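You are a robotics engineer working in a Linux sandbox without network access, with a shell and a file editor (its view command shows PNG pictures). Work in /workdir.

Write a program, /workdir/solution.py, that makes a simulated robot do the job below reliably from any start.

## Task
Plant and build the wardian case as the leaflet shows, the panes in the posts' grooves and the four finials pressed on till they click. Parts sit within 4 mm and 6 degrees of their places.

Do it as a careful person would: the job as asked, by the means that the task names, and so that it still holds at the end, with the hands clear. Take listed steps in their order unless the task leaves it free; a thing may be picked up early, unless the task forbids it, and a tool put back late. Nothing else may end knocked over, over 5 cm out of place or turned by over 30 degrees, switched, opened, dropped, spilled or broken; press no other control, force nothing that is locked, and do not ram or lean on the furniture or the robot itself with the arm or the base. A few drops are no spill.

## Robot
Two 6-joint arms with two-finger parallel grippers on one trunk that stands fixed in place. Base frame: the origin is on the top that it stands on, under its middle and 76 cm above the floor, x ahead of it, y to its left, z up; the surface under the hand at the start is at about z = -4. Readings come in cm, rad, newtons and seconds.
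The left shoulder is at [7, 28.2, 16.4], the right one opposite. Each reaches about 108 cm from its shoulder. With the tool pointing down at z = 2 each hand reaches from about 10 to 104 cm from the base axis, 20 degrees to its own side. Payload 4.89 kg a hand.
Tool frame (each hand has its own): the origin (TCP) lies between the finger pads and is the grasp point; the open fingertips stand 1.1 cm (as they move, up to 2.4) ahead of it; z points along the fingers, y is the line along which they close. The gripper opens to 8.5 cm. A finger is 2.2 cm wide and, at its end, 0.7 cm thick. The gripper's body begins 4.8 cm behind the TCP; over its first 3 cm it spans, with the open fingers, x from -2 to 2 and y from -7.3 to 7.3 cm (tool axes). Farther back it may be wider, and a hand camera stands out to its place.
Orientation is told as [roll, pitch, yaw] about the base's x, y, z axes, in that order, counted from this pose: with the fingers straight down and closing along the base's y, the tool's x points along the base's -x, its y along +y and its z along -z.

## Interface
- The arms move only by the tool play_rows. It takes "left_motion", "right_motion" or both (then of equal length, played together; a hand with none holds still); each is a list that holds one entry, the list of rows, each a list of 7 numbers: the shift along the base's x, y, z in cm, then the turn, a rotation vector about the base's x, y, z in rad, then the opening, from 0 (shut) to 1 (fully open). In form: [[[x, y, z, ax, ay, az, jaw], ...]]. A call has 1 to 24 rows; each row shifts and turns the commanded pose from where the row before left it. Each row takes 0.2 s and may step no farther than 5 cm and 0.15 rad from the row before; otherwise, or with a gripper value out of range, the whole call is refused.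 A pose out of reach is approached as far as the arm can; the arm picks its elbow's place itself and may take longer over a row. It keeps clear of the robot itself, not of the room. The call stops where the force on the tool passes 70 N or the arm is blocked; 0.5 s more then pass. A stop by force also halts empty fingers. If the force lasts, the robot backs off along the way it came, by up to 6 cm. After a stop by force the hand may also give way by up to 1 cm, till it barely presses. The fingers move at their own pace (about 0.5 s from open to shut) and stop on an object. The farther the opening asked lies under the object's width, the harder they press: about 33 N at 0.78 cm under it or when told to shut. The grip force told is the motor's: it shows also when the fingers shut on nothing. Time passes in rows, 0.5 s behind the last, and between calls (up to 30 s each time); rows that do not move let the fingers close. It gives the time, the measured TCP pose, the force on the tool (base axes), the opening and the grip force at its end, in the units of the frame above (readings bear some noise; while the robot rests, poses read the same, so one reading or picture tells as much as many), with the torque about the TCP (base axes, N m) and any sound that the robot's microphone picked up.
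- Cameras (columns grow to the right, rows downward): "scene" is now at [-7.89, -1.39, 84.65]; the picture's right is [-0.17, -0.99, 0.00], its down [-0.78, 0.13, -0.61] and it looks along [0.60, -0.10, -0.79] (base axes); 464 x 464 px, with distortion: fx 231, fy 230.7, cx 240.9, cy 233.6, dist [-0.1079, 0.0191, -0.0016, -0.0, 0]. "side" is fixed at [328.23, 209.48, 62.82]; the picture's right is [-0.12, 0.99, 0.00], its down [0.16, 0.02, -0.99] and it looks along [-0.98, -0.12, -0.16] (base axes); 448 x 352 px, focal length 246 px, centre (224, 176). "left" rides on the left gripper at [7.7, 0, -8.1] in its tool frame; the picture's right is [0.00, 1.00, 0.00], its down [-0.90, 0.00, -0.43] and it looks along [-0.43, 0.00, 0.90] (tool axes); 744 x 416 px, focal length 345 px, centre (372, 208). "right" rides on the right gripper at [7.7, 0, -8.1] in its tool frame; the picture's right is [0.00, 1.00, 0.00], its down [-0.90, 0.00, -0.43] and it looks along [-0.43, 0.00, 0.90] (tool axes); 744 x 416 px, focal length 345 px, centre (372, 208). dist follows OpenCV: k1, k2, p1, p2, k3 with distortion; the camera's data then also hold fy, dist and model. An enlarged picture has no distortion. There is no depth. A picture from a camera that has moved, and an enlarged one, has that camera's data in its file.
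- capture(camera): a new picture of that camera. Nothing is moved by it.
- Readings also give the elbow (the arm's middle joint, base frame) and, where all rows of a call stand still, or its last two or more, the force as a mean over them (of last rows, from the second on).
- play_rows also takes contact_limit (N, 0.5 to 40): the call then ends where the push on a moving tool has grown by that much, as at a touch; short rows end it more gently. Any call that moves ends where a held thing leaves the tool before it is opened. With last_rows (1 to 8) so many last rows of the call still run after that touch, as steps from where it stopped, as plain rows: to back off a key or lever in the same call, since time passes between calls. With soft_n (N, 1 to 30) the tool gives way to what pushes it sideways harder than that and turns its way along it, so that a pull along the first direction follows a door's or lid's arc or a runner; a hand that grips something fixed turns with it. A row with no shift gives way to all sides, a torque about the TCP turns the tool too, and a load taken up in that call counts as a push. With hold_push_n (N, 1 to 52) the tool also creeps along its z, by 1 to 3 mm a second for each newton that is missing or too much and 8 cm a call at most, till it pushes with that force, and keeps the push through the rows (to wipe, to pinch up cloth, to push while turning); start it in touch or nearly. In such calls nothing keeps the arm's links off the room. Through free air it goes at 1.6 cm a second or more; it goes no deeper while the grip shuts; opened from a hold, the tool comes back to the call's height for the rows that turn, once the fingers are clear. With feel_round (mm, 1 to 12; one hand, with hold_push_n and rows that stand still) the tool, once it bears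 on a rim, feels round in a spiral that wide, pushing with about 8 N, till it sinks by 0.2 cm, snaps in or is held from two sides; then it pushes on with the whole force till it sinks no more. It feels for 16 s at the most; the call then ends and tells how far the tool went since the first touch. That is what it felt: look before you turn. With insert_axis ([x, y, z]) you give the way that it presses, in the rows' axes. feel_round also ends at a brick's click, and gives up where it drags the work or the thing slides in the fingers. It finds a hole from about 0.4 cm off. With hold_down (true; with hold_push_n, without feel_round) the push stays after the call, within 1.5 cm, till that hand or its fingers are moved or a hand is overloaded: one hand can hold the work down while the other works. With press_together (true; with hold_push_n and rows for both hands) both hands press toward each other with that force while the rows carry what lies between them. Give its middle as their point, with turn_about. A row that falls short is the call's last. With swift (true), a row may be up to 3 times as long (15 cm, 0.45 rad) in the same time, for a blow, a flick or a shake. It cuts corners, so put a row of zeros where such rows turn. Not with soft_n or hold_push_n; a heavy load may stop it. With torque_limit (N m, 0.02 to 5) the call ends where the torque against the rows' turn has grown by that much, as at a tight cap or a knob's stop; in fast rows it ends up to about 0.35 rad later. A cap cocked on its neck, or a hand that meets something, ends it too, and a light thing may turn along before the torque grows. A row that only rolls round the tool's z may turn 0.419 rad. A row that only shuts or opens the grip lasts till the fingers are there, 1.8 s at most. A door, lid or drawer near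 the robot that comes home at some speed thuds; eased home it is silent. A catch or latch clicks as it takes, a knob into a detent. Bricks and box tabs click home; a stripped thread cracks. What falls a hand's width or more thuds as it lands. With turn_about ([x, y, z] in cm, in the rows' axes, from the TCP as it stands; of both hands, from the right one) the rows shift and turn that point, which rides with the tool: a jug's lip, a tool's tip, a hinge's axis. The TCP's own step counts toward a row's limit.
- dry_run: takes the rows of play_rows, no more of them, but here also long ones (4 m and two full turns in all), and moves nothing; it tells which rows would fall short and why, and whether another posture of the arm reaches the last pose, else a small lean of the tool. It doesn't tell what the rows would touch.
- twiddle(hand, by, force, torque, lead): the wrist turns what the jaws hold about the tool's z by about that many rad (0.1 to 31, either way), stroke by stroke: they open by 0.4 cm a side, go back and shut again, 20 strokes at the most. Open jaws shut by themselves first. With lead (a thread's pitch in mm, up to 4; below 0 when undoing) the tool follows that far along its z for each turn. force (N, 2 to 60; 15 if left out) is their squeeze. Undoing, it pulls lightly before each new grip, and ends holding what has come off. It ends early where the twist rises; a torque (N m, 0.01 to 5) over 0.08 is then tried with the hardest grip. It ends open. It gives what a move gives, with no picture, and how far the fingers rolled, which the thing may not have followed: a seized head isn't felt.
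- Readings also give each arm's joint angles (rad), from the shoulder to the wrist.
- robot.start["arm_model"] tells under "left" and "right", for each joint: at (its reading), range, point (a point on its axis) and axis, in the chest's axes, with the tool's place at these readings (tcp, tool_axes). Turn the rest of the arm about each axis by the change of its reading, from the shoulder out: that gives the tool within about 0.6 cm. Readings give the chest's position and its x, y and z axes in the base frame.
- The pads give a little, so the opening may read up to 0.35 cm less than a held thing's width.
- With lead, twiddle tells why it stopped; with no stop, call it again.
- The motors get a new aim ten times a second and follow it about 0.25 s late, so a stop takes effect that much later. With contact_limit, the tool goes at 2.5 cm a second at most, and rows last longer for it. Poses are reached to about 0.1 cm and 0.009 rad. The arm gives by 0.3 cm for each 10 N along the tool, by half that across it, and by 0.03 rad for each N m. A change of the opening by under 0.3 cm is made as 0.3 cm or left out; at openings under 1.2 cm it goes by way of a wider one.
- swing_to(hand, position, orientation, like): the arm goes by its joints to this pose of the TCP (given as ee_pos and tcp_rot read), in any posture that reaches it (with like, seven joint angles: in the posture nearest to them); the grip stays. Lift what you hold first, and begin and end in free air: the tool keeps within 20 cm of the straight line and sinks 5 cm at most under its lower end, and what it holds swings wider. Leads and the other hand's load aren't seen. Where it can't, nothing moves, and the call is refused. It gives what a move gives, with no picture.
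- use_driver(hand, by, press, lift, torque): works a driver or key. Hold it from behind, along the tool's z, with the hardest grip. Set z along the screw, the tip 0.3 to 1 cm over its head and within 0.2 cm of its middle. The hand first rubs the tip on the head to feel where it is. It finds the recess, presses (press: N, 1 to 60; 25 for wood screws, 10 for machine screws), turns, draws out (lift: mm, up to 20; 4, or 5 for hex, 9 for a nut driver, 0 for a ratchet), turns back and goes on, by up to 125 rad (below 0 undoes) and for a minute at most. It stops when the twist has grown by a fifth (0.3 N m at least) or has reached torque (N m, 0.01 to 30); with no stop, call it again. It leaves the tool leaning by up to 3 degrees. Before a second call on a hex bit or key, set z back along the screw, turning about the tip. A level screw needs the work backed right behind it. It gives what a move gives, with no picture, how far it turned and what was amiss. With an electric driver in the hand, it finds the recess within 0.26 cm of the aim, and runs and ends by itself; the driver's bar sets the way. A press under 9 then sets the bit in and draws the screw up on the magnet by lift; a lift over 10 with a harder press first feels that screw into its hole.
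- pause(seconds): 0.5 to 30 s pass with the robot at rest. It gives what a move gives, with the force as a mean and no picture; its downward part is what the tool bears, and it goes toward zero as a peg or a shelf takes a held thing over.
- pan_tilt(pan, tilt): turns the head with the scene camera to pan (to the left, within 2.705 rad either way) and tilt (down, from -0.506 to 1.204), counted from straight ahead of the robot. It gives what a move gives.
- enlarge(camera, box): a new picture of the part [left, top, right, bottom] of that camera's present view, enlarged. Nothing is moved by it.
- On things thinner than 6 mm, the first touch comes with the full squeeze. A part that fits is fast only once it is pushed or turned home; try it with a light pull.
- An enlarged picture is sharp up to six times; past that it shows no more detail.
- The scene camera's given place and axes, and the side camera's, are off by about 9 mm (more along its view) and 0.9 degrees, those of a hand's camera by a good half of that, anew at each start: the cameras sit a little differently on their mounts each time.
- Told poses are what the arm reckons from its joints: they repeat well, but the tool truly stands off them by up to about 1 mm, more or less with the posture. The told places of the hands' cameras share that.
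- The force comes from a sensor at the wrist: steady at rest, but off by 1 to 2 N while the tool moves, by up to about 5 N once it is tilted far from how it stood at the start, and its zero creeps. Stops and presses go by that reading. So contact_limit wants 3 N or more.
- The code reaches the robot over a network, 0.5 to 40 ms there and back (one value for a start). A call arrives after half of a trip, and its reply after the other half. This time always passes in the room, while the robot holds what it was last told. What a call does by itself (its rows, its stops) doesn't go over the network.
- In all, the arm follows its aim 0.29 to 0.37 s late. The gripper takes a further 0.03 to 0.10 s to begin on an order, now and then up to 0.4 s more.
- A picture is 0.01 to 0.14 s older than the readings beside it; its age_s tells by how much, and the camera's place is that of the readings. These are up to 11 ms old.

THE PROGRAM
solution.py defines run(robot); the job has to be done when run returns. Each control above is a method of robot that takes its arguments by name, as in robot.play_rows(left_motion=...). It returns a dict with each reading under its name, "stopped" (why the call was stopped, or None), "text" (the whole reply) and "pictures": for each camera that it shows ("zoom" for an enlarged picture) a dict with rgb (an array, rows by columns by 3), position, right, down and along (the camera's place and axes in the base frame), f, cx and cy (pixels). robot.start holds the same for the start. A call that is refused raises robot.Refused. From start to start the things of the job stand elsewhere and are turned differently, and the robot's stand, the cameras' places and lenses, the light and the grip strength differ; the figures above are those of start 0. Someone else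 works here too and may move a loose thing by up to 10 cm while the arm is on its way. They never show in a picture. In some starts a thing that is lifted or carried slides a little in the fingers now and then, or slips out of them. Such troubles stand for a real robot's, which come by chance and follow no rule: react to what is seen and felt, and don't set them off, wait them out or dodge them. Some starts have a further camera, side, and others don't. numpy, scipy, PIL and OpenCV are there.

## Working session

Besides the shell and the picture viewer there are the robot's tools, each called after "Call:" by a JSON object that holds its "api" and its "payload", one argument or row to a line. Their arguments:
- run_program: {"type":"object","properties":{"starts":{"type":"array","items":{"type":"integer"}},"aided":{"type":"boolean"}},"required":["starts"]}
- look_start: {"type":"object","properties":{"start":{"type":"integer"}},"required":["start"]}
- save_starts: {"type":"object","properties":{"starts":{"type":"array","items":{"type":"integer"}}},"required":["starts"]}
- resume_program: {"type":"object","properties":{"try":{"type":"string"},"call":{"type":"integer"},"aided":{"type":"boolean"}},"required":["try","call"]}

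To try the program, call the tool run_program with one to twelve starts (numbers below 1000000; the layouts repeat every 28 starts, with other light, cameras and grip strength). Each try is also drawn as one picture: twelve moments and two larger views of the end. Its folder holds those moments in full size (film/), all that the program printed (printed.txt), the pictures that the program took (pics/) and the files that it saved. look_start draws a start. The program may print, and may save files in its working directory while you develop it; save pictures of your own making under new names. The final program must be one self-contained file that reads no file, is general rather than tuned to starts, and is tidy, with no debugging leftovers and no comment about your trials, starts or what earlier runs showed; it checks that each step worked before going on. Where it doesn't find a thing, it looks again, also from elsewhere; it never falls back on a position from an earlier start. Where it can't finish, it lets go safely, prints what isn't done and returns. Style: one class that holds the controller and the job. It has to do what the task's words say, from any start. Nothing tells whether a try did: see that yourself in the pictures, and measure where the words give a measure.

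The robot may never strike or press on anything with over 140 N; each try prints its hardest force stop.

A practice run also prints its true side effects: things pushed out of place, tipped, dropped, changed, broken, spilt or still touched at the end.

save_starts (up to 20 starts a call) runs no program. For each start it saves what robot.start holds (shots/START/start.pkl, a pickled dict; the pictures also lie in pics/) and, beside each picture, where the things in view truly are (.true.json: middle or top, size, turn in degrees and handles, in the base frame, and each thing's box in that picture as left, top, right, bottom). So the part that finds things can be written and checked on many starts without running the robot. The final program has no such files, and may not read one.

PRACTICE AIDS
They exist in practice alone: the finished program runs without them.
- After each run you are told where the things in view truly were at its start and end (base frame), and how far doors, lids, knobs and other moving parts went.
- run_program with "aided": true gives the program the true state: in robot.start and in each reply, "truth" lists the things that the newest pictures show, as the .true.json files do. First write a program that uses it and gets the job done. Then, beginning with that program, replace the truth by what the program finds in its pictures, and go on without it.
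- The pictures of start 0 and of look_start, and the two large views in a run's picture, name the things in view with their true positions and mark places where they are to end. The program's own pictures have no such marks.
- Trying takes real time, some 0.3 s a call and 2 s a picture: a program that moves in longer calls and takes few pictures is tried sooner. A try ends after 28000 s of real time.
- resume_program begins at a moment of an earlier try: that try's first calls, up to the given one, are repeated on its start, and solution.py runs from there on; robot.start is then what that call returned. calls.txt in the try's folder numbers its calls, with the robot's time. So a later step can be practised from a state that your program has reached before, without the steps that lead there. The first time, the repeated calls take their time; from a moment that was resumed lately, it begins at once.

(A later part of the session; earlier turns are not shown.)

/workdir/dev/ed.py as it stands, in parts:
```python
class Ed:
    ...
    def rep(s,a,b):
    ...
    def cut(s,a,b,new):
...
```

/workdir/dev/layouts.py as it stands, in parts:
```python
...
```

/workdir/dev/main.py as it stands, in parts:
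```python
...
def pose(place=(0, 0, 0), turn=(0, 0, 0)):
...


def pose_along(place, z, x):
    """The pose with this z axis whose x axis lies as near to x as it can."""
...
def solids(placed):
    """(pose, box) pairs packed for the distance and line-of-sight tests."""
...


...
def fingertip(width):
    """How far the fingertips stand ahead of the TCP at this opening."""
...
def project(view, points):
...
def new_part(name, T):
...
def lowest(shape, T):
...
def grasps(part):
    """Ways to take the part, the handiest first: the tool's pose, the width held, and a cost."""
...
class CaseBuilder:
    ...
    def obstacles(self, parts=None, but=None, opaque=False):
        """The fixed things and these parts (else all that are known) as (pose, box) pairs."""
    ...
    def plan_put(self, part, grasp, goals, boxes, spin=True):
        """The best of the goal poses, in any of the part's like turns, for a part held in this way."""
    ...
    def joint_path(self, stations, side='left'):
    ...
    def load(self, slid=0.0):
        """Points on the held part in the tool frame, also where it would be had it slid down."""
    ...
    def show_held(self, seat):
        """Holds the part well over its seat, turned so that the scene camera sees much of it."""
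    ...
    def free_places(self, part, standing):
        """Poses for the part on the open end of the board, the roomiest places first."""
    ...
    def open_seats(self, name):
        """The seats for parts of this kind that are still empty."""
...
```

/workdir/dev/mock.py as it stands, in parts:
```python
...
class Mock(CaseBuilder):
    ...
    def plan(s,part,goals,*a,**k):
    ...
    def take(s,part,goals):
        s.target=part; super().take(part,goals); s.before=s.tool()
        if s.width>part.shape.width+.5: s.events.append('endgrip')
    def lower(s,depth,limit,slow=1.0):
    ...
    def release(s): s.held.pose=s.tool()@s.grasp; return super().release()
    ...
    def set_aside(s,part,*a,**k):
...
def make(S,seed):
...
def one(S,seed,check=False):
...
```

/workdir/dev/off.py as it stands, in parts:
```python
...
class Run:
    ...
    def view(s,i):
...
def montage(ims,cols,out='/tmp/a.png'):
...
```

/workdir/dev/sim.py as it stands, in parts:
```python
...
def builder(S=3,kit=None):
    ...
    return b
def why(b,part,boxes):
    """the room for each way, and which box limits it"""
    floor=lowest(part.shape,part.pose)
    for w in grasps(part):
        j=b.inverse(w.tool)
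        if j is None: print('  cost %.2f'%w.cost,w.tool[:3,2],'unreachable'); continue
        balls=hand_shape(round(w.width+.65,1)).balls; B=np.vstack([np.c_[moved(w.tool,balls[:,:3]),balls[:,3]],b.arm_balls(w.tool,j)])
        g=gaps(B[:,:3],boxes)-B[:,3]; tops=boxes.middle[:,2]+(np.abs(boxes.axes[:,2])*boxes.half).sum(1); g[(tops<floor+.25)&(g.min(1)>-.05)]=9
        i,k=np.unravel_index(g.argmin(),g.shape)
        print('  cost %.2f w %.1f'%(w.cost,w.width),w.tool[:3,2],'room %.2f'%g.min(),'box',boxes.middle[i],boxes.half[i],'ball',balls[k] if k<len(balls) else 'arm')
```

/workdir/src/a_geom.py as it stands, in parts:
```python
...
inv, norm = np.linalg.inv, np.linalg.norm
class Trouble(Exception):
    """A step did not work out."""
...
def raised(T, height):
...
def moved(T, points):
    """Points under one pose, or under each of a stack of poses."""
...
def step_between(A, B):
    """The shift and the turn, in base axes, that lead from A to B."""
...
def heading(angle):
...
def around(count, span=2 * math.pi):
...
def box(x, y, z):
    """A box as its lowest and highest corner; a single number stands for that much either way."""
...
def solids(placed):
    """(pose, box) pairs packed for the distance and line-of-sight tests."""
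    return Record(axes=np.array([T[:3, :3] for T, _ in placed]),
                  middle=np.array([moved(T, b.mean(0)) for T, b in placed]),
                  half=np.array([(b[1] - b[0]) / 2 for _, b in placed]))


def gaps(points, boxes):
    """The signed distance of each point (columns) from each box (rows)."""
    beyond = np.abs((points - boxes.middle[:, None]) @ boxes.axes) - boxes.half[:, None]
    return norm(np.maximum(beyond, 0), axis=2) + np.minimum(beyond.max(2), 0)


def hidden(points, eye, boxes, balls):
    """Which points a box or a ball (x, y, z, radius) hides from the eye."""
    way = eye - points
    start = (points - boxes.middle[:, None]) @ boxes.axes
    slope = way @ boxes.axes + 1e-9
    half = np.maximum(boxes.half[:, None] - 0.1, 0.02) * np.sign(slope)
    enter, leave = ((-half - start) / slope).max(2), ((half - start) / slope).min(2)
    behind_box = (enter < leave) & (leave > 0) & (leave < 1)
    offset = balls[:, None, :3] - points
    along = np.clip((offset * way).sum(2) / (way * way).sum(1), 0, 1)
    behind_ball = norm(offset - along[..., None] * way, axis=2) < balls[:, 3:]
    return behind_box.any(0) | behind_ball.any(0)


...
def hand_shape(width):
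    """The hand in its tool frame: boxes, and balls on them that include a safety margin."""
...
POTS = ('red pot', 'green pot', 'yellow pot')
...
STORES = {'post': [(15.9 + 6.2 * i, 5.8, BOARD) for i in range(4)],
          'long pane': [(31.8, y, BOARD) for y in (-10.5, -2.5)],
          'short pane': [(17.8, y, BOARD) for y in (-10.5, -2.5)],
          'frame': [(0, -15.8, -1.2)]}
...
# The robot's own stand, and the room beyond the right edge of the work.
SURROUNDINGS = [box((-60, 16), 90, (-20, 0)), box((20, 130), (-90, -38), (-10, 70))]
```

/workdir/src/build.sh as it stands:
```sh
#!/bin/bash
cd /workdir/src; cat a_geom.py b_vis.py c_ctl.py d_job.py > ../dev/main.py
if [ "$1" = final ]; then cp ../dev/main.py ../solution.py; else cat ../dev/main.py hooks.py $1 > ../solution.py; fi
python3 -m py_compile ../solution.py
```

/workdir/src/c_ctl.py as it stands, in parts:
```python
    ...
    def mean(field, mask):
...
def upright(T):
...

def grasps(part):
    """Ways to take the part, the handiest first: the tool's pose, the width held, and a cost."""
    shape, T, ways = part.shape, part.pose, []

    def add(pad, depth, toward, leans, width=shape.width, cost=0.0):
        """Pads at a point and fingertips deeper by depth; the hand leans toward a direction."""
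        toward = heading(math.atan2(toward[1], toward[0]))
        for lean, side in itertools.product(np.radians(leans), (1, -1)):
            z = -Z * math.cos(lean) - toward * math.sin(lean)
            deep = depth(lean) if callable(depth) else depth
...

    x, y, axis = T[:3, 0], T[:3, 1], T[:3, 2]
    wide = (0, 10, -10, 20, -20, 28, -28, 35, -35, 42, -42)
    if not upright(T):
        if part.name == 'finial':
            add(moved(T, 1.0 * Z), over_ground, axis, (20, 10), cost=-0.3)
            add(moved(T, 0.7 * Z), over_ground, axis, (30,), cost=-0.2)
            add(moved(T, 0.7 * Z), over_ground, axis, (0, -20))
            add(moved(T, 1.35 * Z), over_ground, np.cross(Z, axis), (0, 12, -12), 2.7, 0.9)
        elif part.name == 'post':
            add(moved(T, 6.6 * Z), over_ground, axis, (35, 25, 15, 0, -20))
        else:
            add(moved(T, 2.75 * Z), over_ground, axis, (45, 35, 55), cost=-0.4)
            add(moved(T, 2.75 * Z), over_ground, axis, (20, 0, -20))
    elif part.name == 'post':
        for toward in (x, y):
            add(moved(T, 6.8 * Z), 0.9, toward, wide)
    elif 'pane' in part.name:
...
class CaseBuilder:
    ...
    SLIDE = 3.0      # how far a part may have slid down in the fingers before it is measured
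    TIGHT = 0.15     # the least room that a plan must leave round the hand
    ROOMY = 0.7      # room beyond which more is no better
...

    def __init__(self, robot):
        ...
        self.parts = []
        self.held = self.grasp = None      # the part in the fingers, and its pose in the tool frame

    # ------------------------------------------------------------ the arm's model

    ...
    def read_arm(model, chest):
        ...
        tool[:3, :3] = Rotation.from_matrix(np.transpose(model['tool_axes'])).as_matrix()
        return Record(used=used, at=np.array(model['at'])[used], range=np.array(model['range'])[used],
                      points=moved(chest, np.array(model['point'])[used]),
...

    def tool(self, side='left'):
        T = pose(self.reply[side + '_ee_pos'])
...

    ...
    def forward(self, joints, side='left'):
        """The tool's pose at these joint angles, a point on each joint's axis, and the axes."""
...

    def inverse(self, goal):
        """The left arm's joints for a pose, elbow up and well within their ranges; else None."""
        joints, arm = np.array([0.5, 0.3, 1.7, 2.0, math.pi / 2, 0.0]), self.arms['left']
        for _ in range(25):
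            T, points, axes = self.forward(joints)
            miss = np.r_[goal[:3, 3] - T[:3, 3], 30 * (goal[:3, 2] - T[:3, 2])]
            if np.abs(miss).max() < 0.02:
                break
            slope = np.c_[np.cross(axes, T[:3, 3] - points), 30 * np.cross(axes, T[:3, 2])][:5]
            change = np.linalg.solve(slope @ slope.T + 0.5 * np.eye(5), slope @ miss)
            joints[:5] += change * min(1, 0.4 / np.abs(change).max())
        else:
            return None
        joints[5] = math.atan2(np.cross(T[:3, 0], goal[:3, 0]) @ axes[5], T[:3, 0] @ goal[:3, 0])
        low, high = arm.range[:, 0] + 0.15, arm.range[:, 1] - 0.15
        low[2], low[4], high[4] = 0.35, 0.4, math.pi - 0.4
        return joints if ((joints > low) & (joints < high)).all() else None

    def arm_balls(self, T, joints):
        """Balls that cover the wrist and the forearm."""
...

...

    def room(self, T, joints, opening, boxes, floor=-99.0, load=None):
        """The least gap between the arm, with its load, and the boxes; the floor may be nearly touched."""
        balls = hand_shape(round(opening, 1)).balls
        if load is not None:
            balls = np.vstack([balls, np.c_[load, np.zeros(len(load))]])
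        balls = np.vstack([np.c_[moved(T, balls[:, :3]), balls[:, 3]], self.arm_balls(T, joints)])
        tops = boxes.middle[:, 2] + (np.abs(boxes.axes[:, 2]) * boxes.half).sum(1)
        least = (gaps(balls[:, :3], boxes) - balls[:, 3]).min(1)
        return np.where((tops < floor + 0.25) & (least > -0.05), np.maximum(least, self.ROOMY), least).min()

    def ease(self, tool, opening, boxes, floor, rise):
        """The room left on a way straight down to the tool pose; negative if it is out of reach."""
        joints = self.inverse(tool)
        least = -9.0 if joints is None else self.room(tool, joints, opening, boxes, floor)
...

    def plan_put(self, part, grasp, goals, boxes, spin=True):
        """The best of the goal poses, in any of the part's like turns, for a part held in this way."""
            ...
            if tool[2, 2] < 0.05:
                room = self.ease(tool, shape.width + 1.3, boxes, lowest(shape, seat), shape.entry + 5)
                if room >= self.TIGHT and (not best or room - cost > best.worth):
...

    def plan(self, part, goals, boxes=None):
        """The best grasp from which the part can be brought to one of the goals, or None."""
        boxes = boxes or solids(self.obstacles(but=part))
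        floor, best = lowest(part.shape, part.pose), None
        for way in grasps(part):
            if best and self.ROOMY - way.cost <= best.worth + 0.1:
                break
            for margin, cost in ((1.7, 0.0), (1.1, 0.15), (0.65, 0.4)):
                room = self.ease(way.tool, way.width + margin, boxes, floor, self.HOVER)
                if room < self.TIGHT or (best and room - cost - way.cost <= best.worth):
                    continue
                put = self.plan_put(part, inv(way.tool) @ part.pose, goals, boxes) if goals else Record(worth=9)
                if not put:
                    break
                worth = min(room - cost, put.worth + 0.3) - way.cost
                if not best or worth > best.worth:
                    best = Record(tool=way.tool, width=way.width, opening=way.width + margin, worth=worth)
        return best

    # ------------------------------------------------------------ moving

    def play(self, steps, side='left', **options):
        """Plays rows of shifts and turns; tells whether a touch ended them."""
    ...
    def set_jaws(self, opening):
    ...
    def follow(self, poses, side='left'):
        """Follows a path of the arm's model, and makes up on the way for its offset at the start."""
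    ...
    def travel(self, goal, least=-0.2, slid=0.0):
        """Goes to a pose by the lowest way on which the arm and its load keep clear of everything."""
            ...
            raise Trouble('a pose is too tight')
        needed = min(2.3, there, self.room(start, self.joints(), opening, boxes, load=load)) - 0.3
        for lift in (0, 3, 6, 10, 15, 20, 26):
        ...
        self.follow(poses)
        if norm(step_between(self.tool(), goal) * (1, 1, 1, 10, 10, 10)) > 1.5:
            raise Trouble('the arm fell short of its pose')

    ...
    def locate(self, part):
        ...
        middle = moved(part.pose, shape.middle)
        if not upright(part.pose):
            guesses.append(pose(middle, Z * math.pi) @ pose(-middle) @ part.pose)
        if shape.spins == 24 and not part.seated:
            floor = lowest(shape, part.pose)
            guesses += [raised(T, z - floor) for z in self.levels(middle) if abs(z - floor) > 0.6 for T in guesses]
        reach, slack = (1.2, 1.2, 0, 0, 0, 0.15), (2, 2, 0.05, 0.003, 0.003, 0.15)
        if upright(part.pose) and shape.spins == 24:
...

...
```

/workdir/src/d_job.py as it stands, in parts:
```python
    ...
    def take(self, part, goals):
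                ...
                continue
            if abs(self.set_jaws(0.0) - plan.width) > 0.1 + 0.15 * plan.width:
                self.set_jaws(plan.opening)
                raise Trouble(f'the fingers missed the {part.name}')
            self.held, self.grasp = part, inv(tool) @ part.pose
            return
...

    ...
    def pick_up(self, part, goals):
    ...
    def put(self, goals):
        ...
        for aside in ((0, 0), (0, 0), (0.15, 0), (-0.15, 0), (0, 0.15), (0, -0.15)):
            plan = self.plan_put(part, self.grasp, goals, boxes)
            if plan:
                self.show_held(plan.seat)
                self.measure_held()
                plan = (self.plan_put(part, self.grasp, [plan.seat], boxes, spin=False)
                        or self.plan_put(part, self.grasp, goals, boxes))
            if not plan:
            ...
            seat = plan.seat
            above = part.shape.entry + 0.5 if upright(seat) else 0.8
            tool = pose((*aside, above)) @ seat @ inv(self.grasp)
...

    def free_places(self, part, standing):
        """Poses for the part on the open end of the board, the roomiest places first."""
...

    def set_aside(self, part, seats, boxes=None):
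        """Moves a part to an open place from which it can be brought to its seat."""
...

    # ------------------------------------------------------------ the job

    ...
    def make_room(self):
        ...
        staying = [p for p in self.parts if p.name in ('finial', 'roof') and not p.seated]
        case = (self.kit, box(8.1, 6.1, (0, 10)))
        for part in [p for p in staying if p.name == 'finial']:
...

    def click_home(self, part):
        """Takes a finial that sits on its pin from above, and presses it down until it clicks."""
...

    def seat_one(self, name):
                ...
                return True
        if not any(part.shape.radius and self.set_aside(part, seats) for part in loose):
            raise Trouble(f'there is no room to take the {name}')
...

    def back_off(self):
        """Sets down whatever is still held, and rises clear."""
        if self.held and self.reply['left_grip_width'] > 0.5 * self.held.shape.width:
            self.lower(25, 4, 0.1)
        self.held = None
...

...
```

```bash
cd /workdir/dev; cat ed.py; cat > e1.py <<'E'
from ed import Ed
with Ed('a_geom.py') as e:
    e.cut('def gaps(points, boxes):','def hidden(','''def gaps(points, boxes, rows=slice(None)):
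    """The signed distance of each point (columns) from each box (rows)."""
    into = boxes.axes[rows].swapaxes(1, 2)
    beyond = np.abs(into @ points.T - into @ boxes.middle[rows, :, None]) - boxes.half[rows, :, None]
    return np.sqrt((np.maximum(beyond, 0) ** 2).sum(1)) + np.minimum(beyond.max(1), 0)


''')
with Ed('c_ctl.py') as e:
    e.cut('    def inverse(self, goal):','    def arm_balls(','''    def inverse(self, goal):
        """The left arm's joints for a pose, elbow up and well within their ranges; else None."""
        arm, x, z = self.arms['left'], goal[:3, 0], goal[:3, 2]
        upper, fore, wrist, hand = arm.lengths
        centre = goal[:3, 3] - hand * z - arm.points[0]
        pan = math.atan2(centre[1], centre[0]) - math.asin(arm.sideways / max(math.hypot(*centre[:2]), 20))
        ahead, across = heading(pan), heading(pan + math.pi / 2)
        axis = np.cross(z, across)
        axis /= norm(axis) + 1e-9
        out, up = (centre - wrist * axis) @ ahead, (centre - wrist * axis)[2]
        elbow = math.acos(np.clip((out ** 2 + up ** 2 - upper ** 2 - fore ** 2) / (2 * upper * fore), -1, 1))
        shoulder = math.atan2(out, up) - math.atan2(fore * math.sin(elbow), upper + fore * math.cos(elbow))
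        joints = np.array([-pan, shoulder, elbow, shoulder + elbow + math.atan2(axis[2], axis @ ahead),
                           math.acos(-z @ across), math.atan2(np.cross(axis, x) @ z, -axis @ x)])
        return joints if ((joints > arm.low) & (joints < arm.high)).all() else None

''')
    e.cut("        return Record(used=used","    def tool(",'''        points, axes = moved(chest, np.array(model['point'])[used]), axes / norm(axes, axis=1)[:, None]
        links = np.diff(np.vstack([points, (chest @ tool)[:3, 3]]), axis=0)
        low, high = np.transpose(model['range'])[:, used] + ((0.15,), (-0.15,))
        low[2], low[4], high[4] = 0.35, 0.4, math.pi - 0.4
        return Record(used=used, at=np.array(model['at'])[used], low=low, high=high, points=points, axes=axes,
                      tool=chest @ tool, sideways=links[:4].sum(0) @ axes[1],
                      lengths=(*norm(np.cross(links[1:3], axes[1]), axis=1), links[3:5].sum(0) @ axes[4],
                               -links[4:].sum(0) @ axes[5]))

''')
E
python3 e1.py; ../src/build.sh; python3 -c "
from sim import *
for S in (0,8,20):
  b=builder(S); a=b.arms['left']; print(a.lengths,a.sideways)
  rng=np.random.default_rng(0)
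  for _ in range(4):
    q=np.array([0.5,0.3,1.7,2,1.57,0])+rng.uniform(-.7,.7,6); T=b.forward(q)[0]; j=b.inverse(T); print(q,j, None if j is None else step_between(T,b.forward(j)[0]))
"
```

```text
class Ed:
    def __init__(s,f): s.f='/workdir/src/'+f; s.s=open(s.f).read()
    def __enter__(s): return s
    def __exit__(s,t,*a):
        if t is None: open(s.f,'w').write(s.s)
    def rep(s,a,b):
        assert s.s.count(a)==1,(s.s.count(a),a); s.s=s.s.replace(a,b)
    def cut(s,a,b,new):
        i=s.s.index(a); j=s.s.index(b,i) if b else len(s.s); s.s=s.s[:i]+new+s.s[j:]
(np.float64(42.50089606792058), np.float64(39.20722125783909), np.float64(9.997928239296115), np.float64(24.20534483257705)) -13.400309274393939
[ 0.69 -0.02  1.06  1.32  2.01  0.58] [ 0.69 -0.02  1.06  1.32  2.01  0.58] [-0.    0.01  0.01 -0.   -0.    0.  ]
[ 0.65  0.62  1.76  2.61  2.01 -0.7 ] [ 0.65  0.62  1.76  2.61  2.01 -0.7 ] [ 0.01 -0.    0.01 -0.   -0.    0.  ]
[ 1.   -0.35  2.02  1.55  2.08  0.06] [ 1.   -0.35  2.02  1.55  2.08  0.06] [ 0.   -0.    0.01 -0.   -0.    0.  ]
[0.22 0.19 1.04 1.47 1.81 0.21] [0.22 0.19 1.04 1.47 1.81 0.21] [-0.    0.    0.01 -0.   -0.    0.  ]
(np.float64(42.50167529578373), np.float64(39.197238422883814), np.float64(10.000993838746192), np.float64(24.198826758011737)) -13.395073402923407
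[ 0.69 -0.02  1.06  1.32  2.01  0.58] [ 0.69 -0.02  1.06  1.32  2.01  0.58] [ 0.   -0.01 -0.   -0.    0.   -0.  ]
[ 0.65  0.62  1.76  2.61  2.01 -0.7 ] [ 0.65  0.62  1.76  2.61  2.01 -0.7 ] [-0.   -0.01 -0.01 -0.    0.   -0.  ]
[ 1.   -0.35  2.02  1.55  2.08  0.06] [ 1.   -0.35  2.02  1.55  2.08  0.06] [-0.   -0.01 -0.01 -0.    0.   -0.  ]
[0.22 0.19 1.04 1.47 1.81 0.21] [0.22 0.19 1.04 1.47 1.81 0.21] [ 0.01 -0.01 -0.   -0.   -0.   -0.  ]
(np.float64(42.50316289867633), np.float64(39.20083417479223), np.float64(9.993061288703178), np.float64(24.203504867539316)) -13.404159302903505
[ 0.69 -0.02  1.06  1.32  2.01  0.58] [ 0.69 -0.02  1.06  1.32  2.01  0.58] [ 0.01 -0.    0.   -0.    0.   -0.  ]
[ 0.65  0.62  1.76  2.61  2.01 -0.7 ] [ 0.65  0.62  1.76  2.61  2.01 -0.7 ] [ 0. -0.  0. -0.  0. -0.]
[ 1.   -0.35  2.02  1.55  2.08  0.06] [ 1.   -0.35  2.02  1.55  2.08  0.06] [ 0.01 -0.01 -0.   -0.    0.   -0.  ]
[0.22 0.19 1.04 1.47 1.81 0.21] [0.22 0.19 1.04 1.47 1.81 0.21] [ 0.01  0.    0.   -0.    0.   -0.  ]
```

```bash
cd /workdir/dev; cat > e2.py <<'E'
from ed import Ed
with Ed('c_ctl.py') as e:
    e.cut('    def room(self','    def ease(','''    def room(self, T, joints, opening, boxes, floor=-99.0, load=None):
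        """The least gap between the arm, with its load, and the boxes; the floor may be nearly touched."""
        balls = hand_shape(round(opening, 1)).balls
        if load is not None:
            balls = np.vstack([balls, np.c_[load, np.zeros(len(load))]])
        arm, points = self.arm_balls(T, joints), moved(T, balls[:, :3])
        least = (gaps(arm[:, :3], boxes) - arm[:, 3]).min(1)
        near = (boxes.low < points.max(0) + 3).all(1) & (boxes.high > points.min(0) - 3).all(1)
        least[near] = np.minimum(least[near], (gaps(points, boxes, near) - balls[:, 3]).min(1))
        ground = (boxes.high[:, 2] < floor + 0.25) & (least > -0.05)
        return min(2.5, np.where(ground, np.maximum(least, self.ROOMY), least).min())

''')
with Ed('a_geom.py') as e:
    e.cut('    return Record(axes=np.array([T[:3, :3] for T, _ in placed])','def gaps(','''    axes, half = np.array([T[:3, :3] for T, _ in placed]), np.array([(b[1] - b[0]) / 2 for _, b in placed])
    middle, span = np.array([moved(T, b.mean(0)) for T, b in placed]), (np.abs(axes) * half[:, None]).sum(2)
    return Record(axes=axes, middle=middle, half=half, low=middle - span, high=middle + span)


''')
E
python3 e2.py; ../src/build.sh; export OMP_NUM_THREADS=1 OPENBLAS_NUM_THREADS=1; timeout 570 python3 mock.py "range(28)" "[0]"
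```

```text
0/0 FAIL there is no free way [('finial', [52.3, -8.1, -2.0], [-0.2, -1.0, 0.0]), ('finial', [62.5, 14.2, -3.2], [-0.9, 0.5, 0.0])] t395 cpu49 NOaside finial(63,14)
1/0 FAIL there is no free way [('finial', [75.8, 13.4, -2.0], [-0.8, -0.5, 0.0]), ('finial', [45.9, -1.9, -2.0], [0.9, -0.4, 0.0])] t443 cpu9 
2/0 FAIL there is no room to take the green pot [('green pot', [18.8, 3.8, -4.0], [0.0, 0.0, 1.0])] t26 cpu1 NOaside green pot(19,4)
3/0 FAIL there is no room to take the finial [('finial', [35.8, 14.4, -3.2], [0.6, 0.8, 0.0])] t580 cpu55 NOaside finial(36,14) aside finial(56,17)
4/0 FAIL there is no room to take the finial [('finial', [51.4, 11.0, -2.0], [-0.1, -1.0, 0.0])] t596 cpu55 NOaside finial(51,11) aside finial(72,-12) aside finial(75,-16)
5/0 FAIL there is no room to take the finial [('finial', [57.5, 14.5, -3.2], [-1.0, 0.3, 0.0]), ('finial', [59.6, -5.0, -2.0], [-1.0, 0.3, 0.0])] t516 cpu102 NOaside finial(57,15) NOaside finial(60,-5) aside finial(64,14)
6/0 FAIL there is no room to take the finial [('finial', [53.5, 1.1, -2.0], [-1.0, -0.2, 0.0]), ('finial', [62.6, 15.4, -3.2], [0.9, -0.4, 0.0])] t486 cpu77 NOaside finial(54,1) NOaside finial(63,15)
7/0 ok t733 cpu18 aside finial(50,11) aside finial(73,16) endgrip aside finial(80,12)
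8/0 FAIL there is no room to take the green pot [('green pot', [19.7, 14.3, -2.5], [-0.0, -1.0, 0.0])] t26 cpu1 NOaside green pot(20,14)
9/0 FAIL there is no room to take the finial [('finial', [73.8, 1.2, -2.0], [-0.3, -1.0, 0.0]), ('finial', [58.4, 19.4, -3.2], [1.0, 0.2, 0.0])] t507 cpu153 NOaside finial(74,1) NOaside finial(58,19) NOaside finial(51,8) aside finial(51,8)
10/0 FAIL there is no room to take the finial [('finial', [78.9, -5.3, -2.0], [-0.9, 0.4, 0.0])] t591 cpu52 NOaside finial(79,-5) aside finial(47,-3) aside finial(74,-13)
11/0 FAIL there is no free way [('finial', [23.4, 6.2, -3.2], [-0.8, 0.5, 0.0]), ('finial', [53.0, -9.3, -2.0], [-0.1, -1.0, 0.0])] t505 cpu59 NOaside finial(23,6)
12/0 FAIL there is no room to take the finial [('finial', [76.0, -3.9, -2.0], [-0.8, 0.6, 0.0])] t582 cpu42 NOaside finial(76,-4) aside finial(75,-12) aside finial(80,-14)
```

```bash
cd /workdir/dev; export OMP_NUM_THREADS=1 OPENBLAS_NUM_THREADS=1; cat > t1.py <<'E'
from mock import *
for S,xy in ((3,(36,14)),(4,(51,11)),(6,(54,1)),(6,(63,15)),(10,(79,-5)),(11,(23,6)),(5,(60,-5))):
    m=make(S,0); p=min((p for p in m.parts if p.name=='finial'),key=lambda p:norm(p.pose[:2,3]-xy))
    print(S,moved(p.pose,p.shape.middle),p.pose[:3,2]); bx=solids(m.obstacles(but=p)); floor=lowest(p.shape,p.pose)
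    best={}
    for w in grasps(p):
        r=m.ease(w.tool,w.width+.65,bx,floor,7.5); best[w.width]=max(best.get(w.width,-99),r)
    G=m.free_places(p,False); t=time.time()
    print('  ',best,G[0][:3,3],G[8][:3,3],[bool(m.plan(new_part('finial',T),m.open_seats('finial'))) for T in G[:8]],time.time()-t)
E
python3 t1.py
```

```text
3 [36.9  15.7  -3.25] [0.64 0.77 0.  ]
   {1.48: np.float64(0.043881554615277096), 2.7: np.float64(-0.3057219779280853)} [28.85  9.2  -2.05] [26.85  3.2  -2.05] [True, True, True, True, True, True, True, True] 0.5581059455871582
4 [51.3   9.4  -2.05] [-0.05 -1.    0.  ]
   {1.48: np.float64(-0.08346177678348166), 2.7: 0.7} [34.85  9.2  -2.05] [44.85  3.2  -2.05] [True, True, True, True, True, True, True, True] 0.5713834762573242
6 [51.9   0.7  -2.05] [-0.97 -0.24  0.  ]
   {1.48: np.float64(0.12743736610007383), 2.7: np.float64(-1.0525655053498666)} [ 42.85 -12.8   -2.05] [44.85 -6.8  -2.05] [True, True, True, True, True, True, True, True] 0.6534976959228516
6 [64.1  14.8  -3.25] [ 0.92 -0.39  0.  ]
   {1.48: np.float64(-0.11512205934926811), 2.7: np.float64(-0.27653286059042337)} [ 42.85 -12.8   -2.05] [44.85 -6.8  -2.05] [True, True, True, True, True, True, True, True] 0.6519036293029785
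10 [77.4  -4.7  -2.05] [-0.93  0.37  0.  ]
   {1.48: np.float64(-0.585084117810478), 2.7: np.float64(-0.5287120314934285)} [40.85  5.2  -2.05] [ 44.85 -12.8   -2.05] [True, True, True, True, True, True, True, True] 0.652681827545166
11 [22.    7.1  -3.25] [-0.84  0.54  0.  ]
   {1.48: np.float64(-0.35703710158242075), 2.7: np.float64(-0.5125655053498672)} [26.85  9.2  -2.05] [36.85  9.2  -2.05] [True, True, True, True, True, True, True, True] 0.25186610221862793
5 [58.05 -4.56 -2.05] [-0.96  0.28  0.  ]
   {1.48: np.float64(-0.7936709976705991), 2.7: np.float64(-0.2236572121428715)} [28.85  9.2  -2.05] [ 26.85 -12.8   -2.05] [True, True, True, True, True, True, True, True] 0.23211956024169922
```

```bash
cd /workdir/dev; export OMP_NUM_THREADS=1 OPENBLAS_NUM_THREADS=1; cat > t2.py <<'E'
from mock import *
m=make(8,0); p=[p for p in m.parts if p.name=='green pot'][0]; print(p.pose); why(m,p,solids(m.obstacles(but=p)))
m,r=one(1,0); print(r)
import traceback
old=Mock.travel
def tr(s,goal,**k):
    print('start',s.joints(),'goal',s.inverse(goal),goal[:3,3],goal[:3,2])
    boxes=solids(s.obstacles()); load=s.load(3); start=s.tool()
    for lift in (0,6,15,26):
        level, stations = min(start[2, 3], goal[2, 3]) + lift, [s.joints()]
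        for T in (T for T in (start, goal) if T[2, 3] < level):
            over = (s.inverse(pose((-back, 0, level - T[2, 3])) @ T) for back in (0, 4, 8, 14))
            stations += itertools.islice((joints for joints in over if joints is not None), 1)
        path,poses=s.joint_path(stations+[s.inverse(goal)])
        print(lift,np.array([s.room(T,j,1.5,boxes,load=load) for j,T in zip(path,poses)]).round(1)[::2])
    print(np.array([T[:3,3] for T in poses])[::6])
Mock.travel=tr
m.show_held(m.plan_put(m.held,m.grasp,m.open_seats('finial'),solids(m.obstacles())).seat)
E
python3 t2.py
```

```text
[[ 0.   -1.   -0.   19.7 ]
 [ 0.    0.   -1.   14.3 ]
 [ 1.    0.    0.   -2.46]
 [ 0.    0.    0.    1.  ]]
  cost -0.09 w 3.1 [ 0.    0.57 -0.82] room -1.45 box [-22.   0. -10.] [38. 90. 10.] ball [ 1.4   4.81 -1.3   0.5 ]
  cost -0.09 w 3.1 [ 0.    0.57 -0.82] room -1.45 box [-22.   0. -10.] [38. 90. 10.] ball [-1.4  -4.81 -1.3   0.5 ]
  cost -0.01 w 3.1 [ 0.    0.71 -0.71] room -1.61 box [-22.   0. -10.] [38. 90. 10.] ball [ 1.4   4.81 -1.3   0.5 ]
  cost -0.01 w 3.1 [ 0.    0.71 -0.71] room -1.61 box [-22.   0. -10.] [38. 90. 10.] ball [-1.4  -4.81 -1.3   0.5 ]
  cost -0.00 w 3.1 [ 0.  0. -1.] room -0.14 box [-22.   0. -10.] [38. 90. 10.] ball [-1.4   4.81 -1.3   0.5 ]
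  cost 0.00 w 3.1 [ 0.  0. -1.] room -0.14 box [-22.   0. -10.] [38. 90. 10.] ball [-1.4  -4.81 -1.3   0.5 ]
  cost 0.08 w 3.1 [ 0.    0.82 -0.57] room -1.61 box [-22.   0. -10.] [38. 90. 10.] ball [ 1.4   4.81 -2.25  0.5 ]
  cost 0.08 w 3.1 [ 0.    0.82 -0.57] room -1.61 box [-22.   0. -10.] [38. 90. 10.] ball [-1.4  -4.81 -2.25  0.5 ]
  cost 0.17 w 3.1 [ 0.    0.34 -0.94] room -0.79 box [-22.   0. -10.] [38. 90. 10.] ball [ 1.4   4.81 -1.3   0.5 ]
  cost 0.17 [-0.   -0.34 -0.94] unreachable
  cost 0.17 w 3.1 [ 0.    0.34 -0.94] room -0.79 box [-22.   0. -10.] [38. 90. 10.] ball [-1.4  -4.81 -1.3   0.5 ]
  cost 0.17 [-0.   -0.34 -0.94] unreachable
1/0 FAIL there is no free way [('finial', [75.8, 13.4, -2.0], [-0.8, -0.5, 0.0]), ('finial', [45.9, -1.9, -2.0], [0.9, -0.4, 0.0])] t443 cpu10 
start [0.62 0.6  1.53 2.07 1.23 1.4 ] goal [ 0.12  0.56  2.13  3.35  0.45 -0.85] [55.56  0.58 15.13] [ 0.16 -0.93 -0.34]
0 [ 2.2  2.5  2.5  1.9 -0.6 -0.8 -0.9 -0.9 -0.7  0.2 -0.2  1.3]
6 [ 2.2  2.   2.5  2.5  2.5  1.3  0.3 -0.3  0.1  0.3  1.   0.   1.4]
15 [2.2 1.8 1.7 2.5 2.5 2.5 2.5 2.5 2.5 2.5 2.5 2.5 2.5 2.5 2.5 2.5]
26 [2.2 1.5 1.1 1.  2.5 2.5 2.5 2.5 2.5 2.5 2.5 2.5 2.5 2.5 2.5 2.5 2.5 2.5 2.5 2.5]
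[[ 46.86 -14.04   7.46]
 [ 48.16 -14.98  24.55]
 [ 49.98 -13.61  32.5 ]
 [ 54.98 -11.07  31.68]
 [ 57.44  -6.68  32.04]
 [ 56.62  -1.27  33.06]
 [ 56.58   0.45  22.74]]
```

```bash
cd /workdir/dev; python3 - <<'E'
from off import *
R=Run('019_start2')
ims=[]
for i,v in enumerate(R.log['views']):
    if v['camera']=='left' and v['pose'][0,3]<36 and len(ims)<2:
        V=R.view(i); im=V.rgb[...,::-1].copy()
        for x,c in ((15,(0,255,0)),(16,(0,255,255))):
            for y in np.arange(-20,30,2.):
                q=project(V,np.array([x,y,0.])); cv2.circle(im,tuple(np.int32(q)),1,c,-1)
        ims.append(im); print(i,v['pose'][:3,3])
montage(ims,1)
E
```

```text
11 [33.96  4.66 33.58]
12 [33.93 -2.24 31.5 ]
```

View /tmp/a.png

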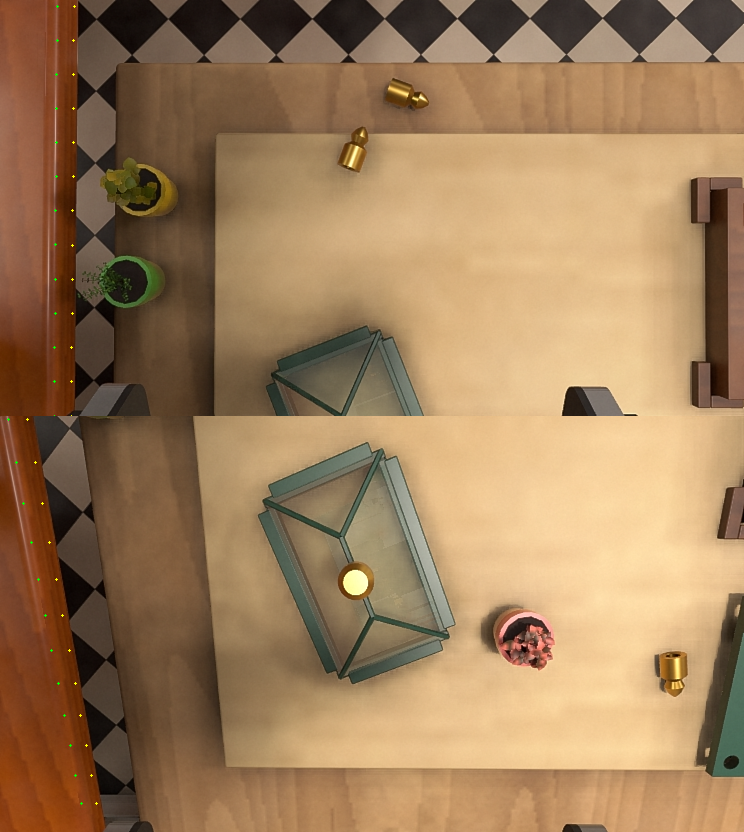

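```bash
cd /workdir/dev; cat > e3.py <<'E'
from ed import Ed
with Ed('a_geom.py') as e:
    e.rep("box((-60, 16), 90, (-20, 0))","box((-60, 15.2), 90, (-20, 0))")
with Ed('c_ctl.py') as e:
    e.rep('''def grasps(part):
    """Ways to take the part, the handiest first: the tool's pose, the width held, and a cost."""''','''def grasps(part, anyhow):
    """Ways to take the part, the handiest first: the tool's pose, the width held, and a cost.

    anyhow: also those that serve only to lay it elsewhere.
    """''')
    e.rep('''            add(moved(T, 1.35 * Z), over_ground, np.cross(Z, axis), (0, 12, -12), 2.7, 0.9)
''','''            body = moved(T, np.vstack([points for points, _ in shape.pieces]) - 0.9 * Z) - T[:3, 3]
            for angle, aside in itertools.product(around(8, math.pi) if anyhow else (), (0, 0.6, -0.6)):
                toward = pose(turn=Z * angle)[:3, :3] @ axis
                across = body @ np.cross(Z, toward)
                pad = moved(T, 0.9 * Z) + np.cross(Z, toward) * (across.max() + across.min()) / 2 + aside * toward
                add(pad, over_ground, toward, (0, 14, -14, 28, -28)[:3 if math.sin(angle) > 0.8 else 5],
                    np.ptp(across), 0.3 * math.sin(angle) + 0.3 * abs(math.sin(2 * angle)) + 0.5 * abs(aside))
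''')
    e.rep("TIGHT = 0.15 ","TIGHT = 0.1  ")
    e.rep('''        self.held = self.grasp = None      # the part in the fingers, and its pose in the tool frame
''','''        self.held = self.grasp = None      # the part in the fingers, and its pose in the tool frame
        self.taken_at = None               # the tool's pose when it gripped that part
''')
    e.rep("room = self.ease(tool, shape.width + 1.3,","room = self.ease(tool, width + 1.3,")
    e.rep("def plan_put(self, part, grasp, goals, boxes, spin=True):","def plan_put(self, part, grasp, width, goals, boxes, spin=True):")
    e.cut('    def plan(self, part, goals, boxes=None):','    # ------------------------------------------------------------ moving','''    def plan(self, part, goals, boxes=None):
        """The best grasp from which the part can be brought to one of the goals, if any; else None."""
        boxes = boxes or solids(self.obstacles(but=part))
        floor, best = lowest(part.shape, part.pose), Record(worth=-9)
        for way in grasps(part, anyhow=bool(goals) and not upright(goals[0])):
            if self.ROOMY - way.cost <= best.worth + 0.1:
                break
            options = []
            for margin, cost in ((0.5, 0.5), (0.8, 0.3), (1.2, 0.12), (1.7, 0.0)):
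                room = self.ease(way.tool, way.width + margin, boxes, floor, self.HOVER)
                if room < self.TIGHT:
                    break
                options.append((room - cost - way.cost, way.width + margin))
            if options and max(options)[0] > best.worth:
                way.worth, way.opening = max(options)
                if goals:
                    put = self.plan_put(part, inv(way.tool) @ part.pose, way.width, goals, boxes)
                    way.worth = min(way.worth, put.worth + 0.3 - way.cost) if put else -9
                best = max(best, way, key=lambda option: option.worth)
        return best if best.worth > -9 else None

''')
    e.cut("        needed = min(2.3, there,","        if norm(step_between(self.tool(), goal) * (1, 1, 1, 10","""        needed, ways = min(2.3, there, self.room(start, self.joints(), opening, boxes, load=load)) - 0.3, []
        for lift in (0, 3, 6, 10, 15, 20, 26):
            level, stations = min(start[2, 3], goal[2, 3]) + lift, [self.joints()]
            for T in (T for T in (start, goal) if T[2, 3] < level):
                over = (self.inverse(pose((-back, 0, level - T[2, 3])) @ T) for back in (0, 4, 8, 14))
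                stations += itertools.islice((joints for joints in over if joints is not None), 1)
            path, poses = self.joint_path(stations + [last])
            ways.append((min(self.room(T, q, opening, boxes, load=load) for q, T in zip(path, poses)), poses))
            if ways[-1][0] >= needed:
                break
        room, poses = max(ways, key=lambda way: way[0])
        if room < min(needed, 0.3):
            raise Trouble('there is no free way')
        self.follow(poses)
""")
    e.rep('''        if not upright(part.pose):
            guesses.append(pose(middle, Z * math.pi) @ pose(-middle) @ part.pose)
''','''        if not upright(part.pose):
            guesses = [pose(middle, Z * angle) @ pose(-middle) @ part.pose for angle in around(10)]
''')
    e.rep("reach, slack = (1.2, 1.2, 0, 0, 0, 0.15), (2, 2, 0.05, 0.003, 0.003, 0.15)","reach, slack = (1.2, 1.2, 0, 0, 0, 0.35 if shape.radius else 0.15), (2, 2, 0.05, 0.003, 0.003, 0.3)")
with Ed('d_job.py') as e:
    e.rep('''            if abs(self.set_jaws(0.0) - plan.width) > 0.1 + 0.15 * plan.width:
''','''            if not 0.85 * part.shape.width - 0.1 < self.set_jaws(0.0) < 1.15 * plan.width + 0.1:
''')
    e.rep("self.held, self.grasp = part, inv(tool) @ part.pose","self.held, self.grasp, self.taken_at = part, inv(tool) @ part.pose, tool")
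    e.rep("plan = self.plan_put(part, self.grasp, goals, boxes)\n            if plan:","plan = self.plan_put(part, self.grasp, part.shape.width, goals, boxes)\n            if plan:")
    e.rep('''(self.plan_put(part, self.grasp, [plan.seat], boxes, spin=False)
                        or self.plan_put(part, self.grasp, goals, boxes))''','''(self.plan_put(part, self.grasp, part.shape.width, [plan.seat], boxes, spin=False)
                        or self.plan_put(part, self.grasp, part.shape.width, goals, boxes))''')
    e.rep("above = part.shape.entry + 0.5 if upright(seat) else 0.8","above = part.shape.entry + 0.5")
    e.rep('''    def free_places(self''','''    def lay_down(self, goals):
        """Lays the held part on its side at one of the goals."""
        plan = self.plan_put(self.held, self.grasp, self.reply['left_grip_width'], goals, solids(self.obstacles()))
        if not plan:
            raise Trouble(f'there is no room to lay the {self.held.name} down')
        self.travel(raised(plan.seat @ inv(self.grasp), self.HOVER), slid=self.SLIDE)
        self.lower(self.HOVER + 0.4, 4)
        self.release().pose = plan.seat

    def free_places(self''')
    e.cut("    def set_aside(self","    # ------------------------------------------------------------ the job",'''    def set_aside(self, part):
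        """Moves a part to an open place from which it can be brought to its seat; tells whether it did."""
        seats = self.open_seats(part.name)
        for standing in (True, False):
            if (upright(part.pose) or part.name in POTS) if standing else not upright(part.pose):
                goals = (T for T in self.free_places(part, standing) if self.plan(new_part(part.name, T), seats))
                goals = list(itertools.islice(goals, 3))
                if goals and self.plan(part, goals):
                    self.pick_up(part, goals)
                    (self.put if standing else self.lay_down)(goals)
                    return True
        return False

    def clear_way_to(self, part):
        """Sets aside the part itself, or else a loose neighbour that hems it in; tells whether it did."""
        if part.shape.radius and not (part.name == 'post' and upright(part.pose)) and self.set_aside(part):
            return True
        others = [(norm(p.pose[:3, 3] - part.pose[:3, 3]), p) for p in self.parts
                  if p is not part and not p.seated and (p.name not in STORES or not upright(p.pose))]
        return any(self.set_aside(p) for gap, p in sorted(others, key=lambda other: other[0]) if gap < 11)

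''')
    e.cut("        case = (self.kit","    def click_home",'''        case = (self.kit, box(7.6, 5.6, (0, 9.3)))
        for part in [p for p in staying if p.name == 'finial']:
            boxes = solids(self.obstacles([p for p in staying if p is not part]) + [case])
            if not self.plan(part, self.open_seats('finial')[:1], boxes) and self.set_aside(part):
                return True
        return False

''')
    e.rep("if not any(part.shape.radius and self.set_aside(part, seats) for part in loose):","if not any(self.clear_way_to(part) for part in loose):")
    e.rep('''        """Sets down whatever is still held, and rises clear."""
        if self.held and self.reply['left_grip_width'] > 0.5 * self.held.shape.width:
''','''        """Sets whatever is still held down where it came from, and rises clear."""
        if self.held and self.reply['left_grip_width'] > 0.5 * self.held.shape.width:
            with contextlib.suppress(Trouble):
                self.travel(raised(self.taken_at, self.HOVER), slid=self.SLIDE)
''')
E
python3 e3.py; sed -i 's/for w in grasps(part):/for w in grasps(part,True)[:n]:/; s/def why(b,part,boxes)/def why(b,part,boxes,n=99)/; s/w.width+.65/w.width+.5/' sim.py; sed -i "s/if s.width>part.shape.width+.5: s.events.append('endgrip')/if s.width>part.shape.width+.2: s.events.append('w%.1f'%s.width)/" mock.py; ../src/build.sh;  export OMP_NUM_THREADS=1 OPENBLAS_NUM_THREADS=1; timeout 570 python3 mock.py "range(28)" "[0]"
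```

```text
0/0 FAIL there is no free way [('finial', [42.8, 5.2, -2.0], [1.0, 0.0, 0.0]), ('finial', [44.8, -12.8, -2.0], [1.0, 0.0, 0.0])] t475 cpu11 w2.7 aside finial(52,-8) w2.8 aside finial(63,14) aside finial(54,17)
1/0 FAIL no headway [('red pot', [22.1, 0.9, -4.0], [0.0, 0.0, 1.0])] t915 cpu29 w2.0 aside finial(76,13) aside finial(46,-2)
2/0 ok t680 cpu16 w2.8 aside finial(34,16) aside finial(78,17)
3/0 ok t710 cpu16 w2.7 aside finial(51,11) aside finial(56,17) w2.5 aside finial(36,14)
4/0 FAIL no headway [('red pot', [48.4, -9.1, -2.8], [0.0, 0.0, 1.0])] t913 cpu32 w2.5 aside finial(72,-12) w2.7 aside finial(51,11)
5/0 ok t726 cpu16 aside finial(64,14) w2.8 aside finial(57,15) aside finial(60,-5)
6/0 ok t677 cpu13 w2.8 aside finial(63,15)
7/0 FAIL no headway [('red pot', [20.9, 2.4, -4.0], [0.0, 0.0, 1.0])] t925 cpu29 aside finial(50,11) w2.7 aside finial(80,12) aside finial(73,16)
8/0 FAIL there is no room to take the green pot [('green pot', [19.7, 14.3, -2.5], [-0.0, -1.0, 0.0])] t26 cpu1 NOaside green pot(20,14)
9/0 ok t675 cpu13 w2.7 aside finial(58,19) aside finial(51,8)
10/0 ok t702 cpu13 aside finial(47,-3) w2.8 aside finial(79,-5) aside finial(74,-13)
11/0 FAIL no headway [('red pot', [50.7, 16.3, -4.0], [0.0, 0.0, 1.0])] t920 cpu24 w2.0 aside finial(23,6) w2.7 aside finial(53,-9)
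12/0 FAIL there is no free way [('red pot', [24.4, 16.2, -4.0], [0.0, 0.0, 1.0])] t66 cpu2 w2.0 aside finial(76,-4) aside finial(75,-12)
13/0 ok t680 cpu9 w2.8 aside finial(51,0) w2.0 aside finial(73,-3)
14/0 ok t663 cpu6 w2.8 aside finial(66,11)
15/0 ok t753 cpu9 aside finial(50,5) w2.0 aside finial(65,16) aside finial(50,-12) aside finial(41,-14)
16/0 ok t683 cpu7 w2.0 aside finial(71,14)
17/0 ok t680 cpu10 w2.5 aside finial(40,15) w2.0 aside finial(74,-6)
18/0 ok t735 cpu6 w2.8 aside finial(68,16) w2.7 aside finial(20,5) aside finial(46,-8)
19/0 ok t661 cpu6 w2.7 aside finial(35,-16)
20/0 FAIL there is no room to take the long pane [('long pane', [99.3, -2.3, -2.8], [0.0, 0.0, 1.0])] t268 cpu4 w2.7 aside finial(78,-7)
21/0 FAIL no headway [('red pot', [29.8, 16.3, -2.8], [0.0, 0.0, 1.0])] t904 cpu13 aside finial(52,22)
22/0 ok t675 cpu6 w2.8 aside finial(74,15)
23/0 FAIL no headway [('red pot', [29.2, 10.6, -2.8], [0.0, 0.0, 1.0])] t922 cpu19 w2.5 aside finial(70,16) aside finial(53,-7)
24/0 ok t726 cpu7 aside finial(63,13) aside finial(50,-13) aside finial(50,-4)
25/0 FAIL no headway [('red pot', [27.9, 9.1, -2.8], [0.0, 0.0, 1.0])] t929 cpu12 w2.5 aside finial(68,15) aside finial(61,19) w2.0 aside finial(69,13)
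26/0 ok t691 cpu8 w2.7 aside finial(21,11)
27/0 ok t745 cpu7 aside finial(54,-9) aside finial(35,-7) w2.0 aside finial(76,11)
11 of 28 failed
```

```bash
cd /workdir/dev; export OMP_NUM_THREADS=1 OPENBLAS_NUM_THREADS=1; cat > t2.py <<'E'
from mock import *
m=make(8,0); p=[p for p in m.parts if p.name=='green pot'][0]; why(m,p,solids(m.obstacles(but=p)))
for st in (True,False):
    G=m.free_places(p,st); print(st,[bool(m.plan(new_part(p.name,T),m.open_seats(p.name))) for T in G],[bool(m.plan(p,[T])) for T in G])
m,r=one(20,0); print(r); p=[p for p in m.parts if p.name=='long pane' and not p.seated][0]; bx=solids(m.obstacles(but=p))
m.arms['left'].low[2]=0.05
for along in (0,1,2.2,3.5,-1,-2.2,-3.5):
  o=[]
  for lean in np.radians((28,35,42,48,55)):
    z=-Z*math.cos(lean)+X*math.sin(lean); tool=pose_along(moved(p.pose,(along,0,6.6))+z*(1.2-fingertip(.29)),z,-X)
    j=m.inverse(tool); j2=m.inverse(raised(tool,7.5))
    pp=m.plan_put(p,inv(tool)@p.pose,.29,m.open_seats('long pane'),bx)
    o.append('%s/%s %.1f %s'%('-' if j is None else '%.2f'%j[2],'-' if j2 is None else '%.2f'%j2[2],m.ease(tool,1.1,bx,-2.8,7.5),pp and '%.2f'%pp.worth))
  print(along,o)
E
python3 t2.py
```

```text
  cost -0.09 w 3.1 [ 0.    0.57 -0.82] room -0.78 box [-22.4   0.  -10. ] [37.6 90.  10. ] ball [ 1.4   4.78 -1.3   0.5 ]
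  cost -0.09 w 3.1 [ 0.    0.57 -0.82] room -0.78 box [-22.4   0.  -10. ] [37.6 90.  10. ] ball [-1.4  -4.78 -1.3   0.5 ]
  cost -0.01 w 3.1 [ 0.    0.71 -0.71] room -0.78 box [-22.4   0.  -10. ] [37.6 90.  10. ] ball [ 0.    4.78 -1.3   0.5 ]
  cost -0.01 w 3.1 [ 0.    0.71 -0.71] room -0.78 box [-22.4   0.  -10. ] [37.6 90.  10. ] ball [-1.4  -4.78 -2.25  0.5 ]
  cost -0.00 w 3.1 [ 0.  0. -1.] room -0.14 box [-22.4   0.  -10. ] [37.6 90.  10. ] ball [-1.4   4.78 -1.3   0.5 ]
  cost 0.00 w 3.1 [ 0.  0. -1.] room -0.14 box [-22.4   0.  -10. ] [37.6 90.  10. ] ball [-1.4  -4.78 -1.3   0.5 ]
  cost 0.08 w 3.1 [ 0.    0.82 -0.57] room -1.56 box [-22.4   0.  -10. ] [37.6 90.  10. ] ball [ 1.6  5.8 -3.2  0.5]
  cost 0.08 w 3.1 [ 0.    0.82 -0.57] room -1.56 box [-22.4   0.  -10. ] [37.6 90.  10. ] ball [-1.6 -5.8 -3.2  0.5]
  cost 0.17 w 3.1 [ 0.    0.34 -0.94] room -0.78 box [-22.4   0.  -10. ] [37.6 90.  10. ] ball [ 1.4   4.78 -1.3   0.5 ]
  cost 0.17 [-0.   -0.34 -0.94] unreachable
  cost 0.17 w 3.1 [ 0.    0.34 -0.94] room -0.78 box [-22.4   0.  -10. ] [37.6 90.  10. ] ball [-1.4  -4.78 -1.3   0.5 ]
  cost 0.17 [-0.   -0.34 -0.94] unreachable
True [True, True, True] [False, False, False]
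False [True, True, True, True, True, True, True, False, True, True, True, True, True, True, False, False] [False, False, False, False, False, False, False, False, False, False, False, False, False, False, False, False]
20/0 FAIL there is no room to take the long pane [('long pane', [99.3, -2.3, -2.8], [0.0, 0.0, 1.0])] t268 cpu3 w2.7 aside finial(78,-7)
0 ['-/- -9.0 0.69', '0.26/0.09 -0.3 0.62', '0.46/0.42 -0.7 None', '0.55/0.54 -1.3 None', '0.60/0.62 -3.9 None']
1 ['-/- -9.0 0.69', '-/- -9.0 0.69', '0.35/0.30 -0.7 0.38', '0.46/0.45 -1.2 None', '0.52/0.54 -3.4 None']
2.2 ['-/- -9.0 0.69', '-/- -9.0 0.69', '0.14/- -0.7 0.69', '0.33/0.32 -1.0 0.36', '0.41/0.43 -2.9 None']
3.5 ['-/- -9.0 0.60', '-/- -9.0 None', '-/- -9.0 None', '-/- -9.0 None', '0.23/0.27 -3.6 None']
-1 ['-/- -9.0 0.39', '0.39/0.31 -0.3 None', '0.55/0.52 -0.7 None', '0.62/0.61 -1.6 None', '0.67/0.68 -4.0 None']
-2.2 ['0.27/- -9.0 0.14', '0.51/0.44 -0.3 None', '0.64/0.61 -0.7 None', '0.70/0.69 -1.7 None', '0.74/0.75 -4.6 None']
-3.5 ['0.43/0.32 0.7 None', '0.61/0.56 -0.3 None', '0.72/0.69 -0.7 None', '0.78/0.77 -2.1 None', '0.81/0.83 -5.2 None']
```

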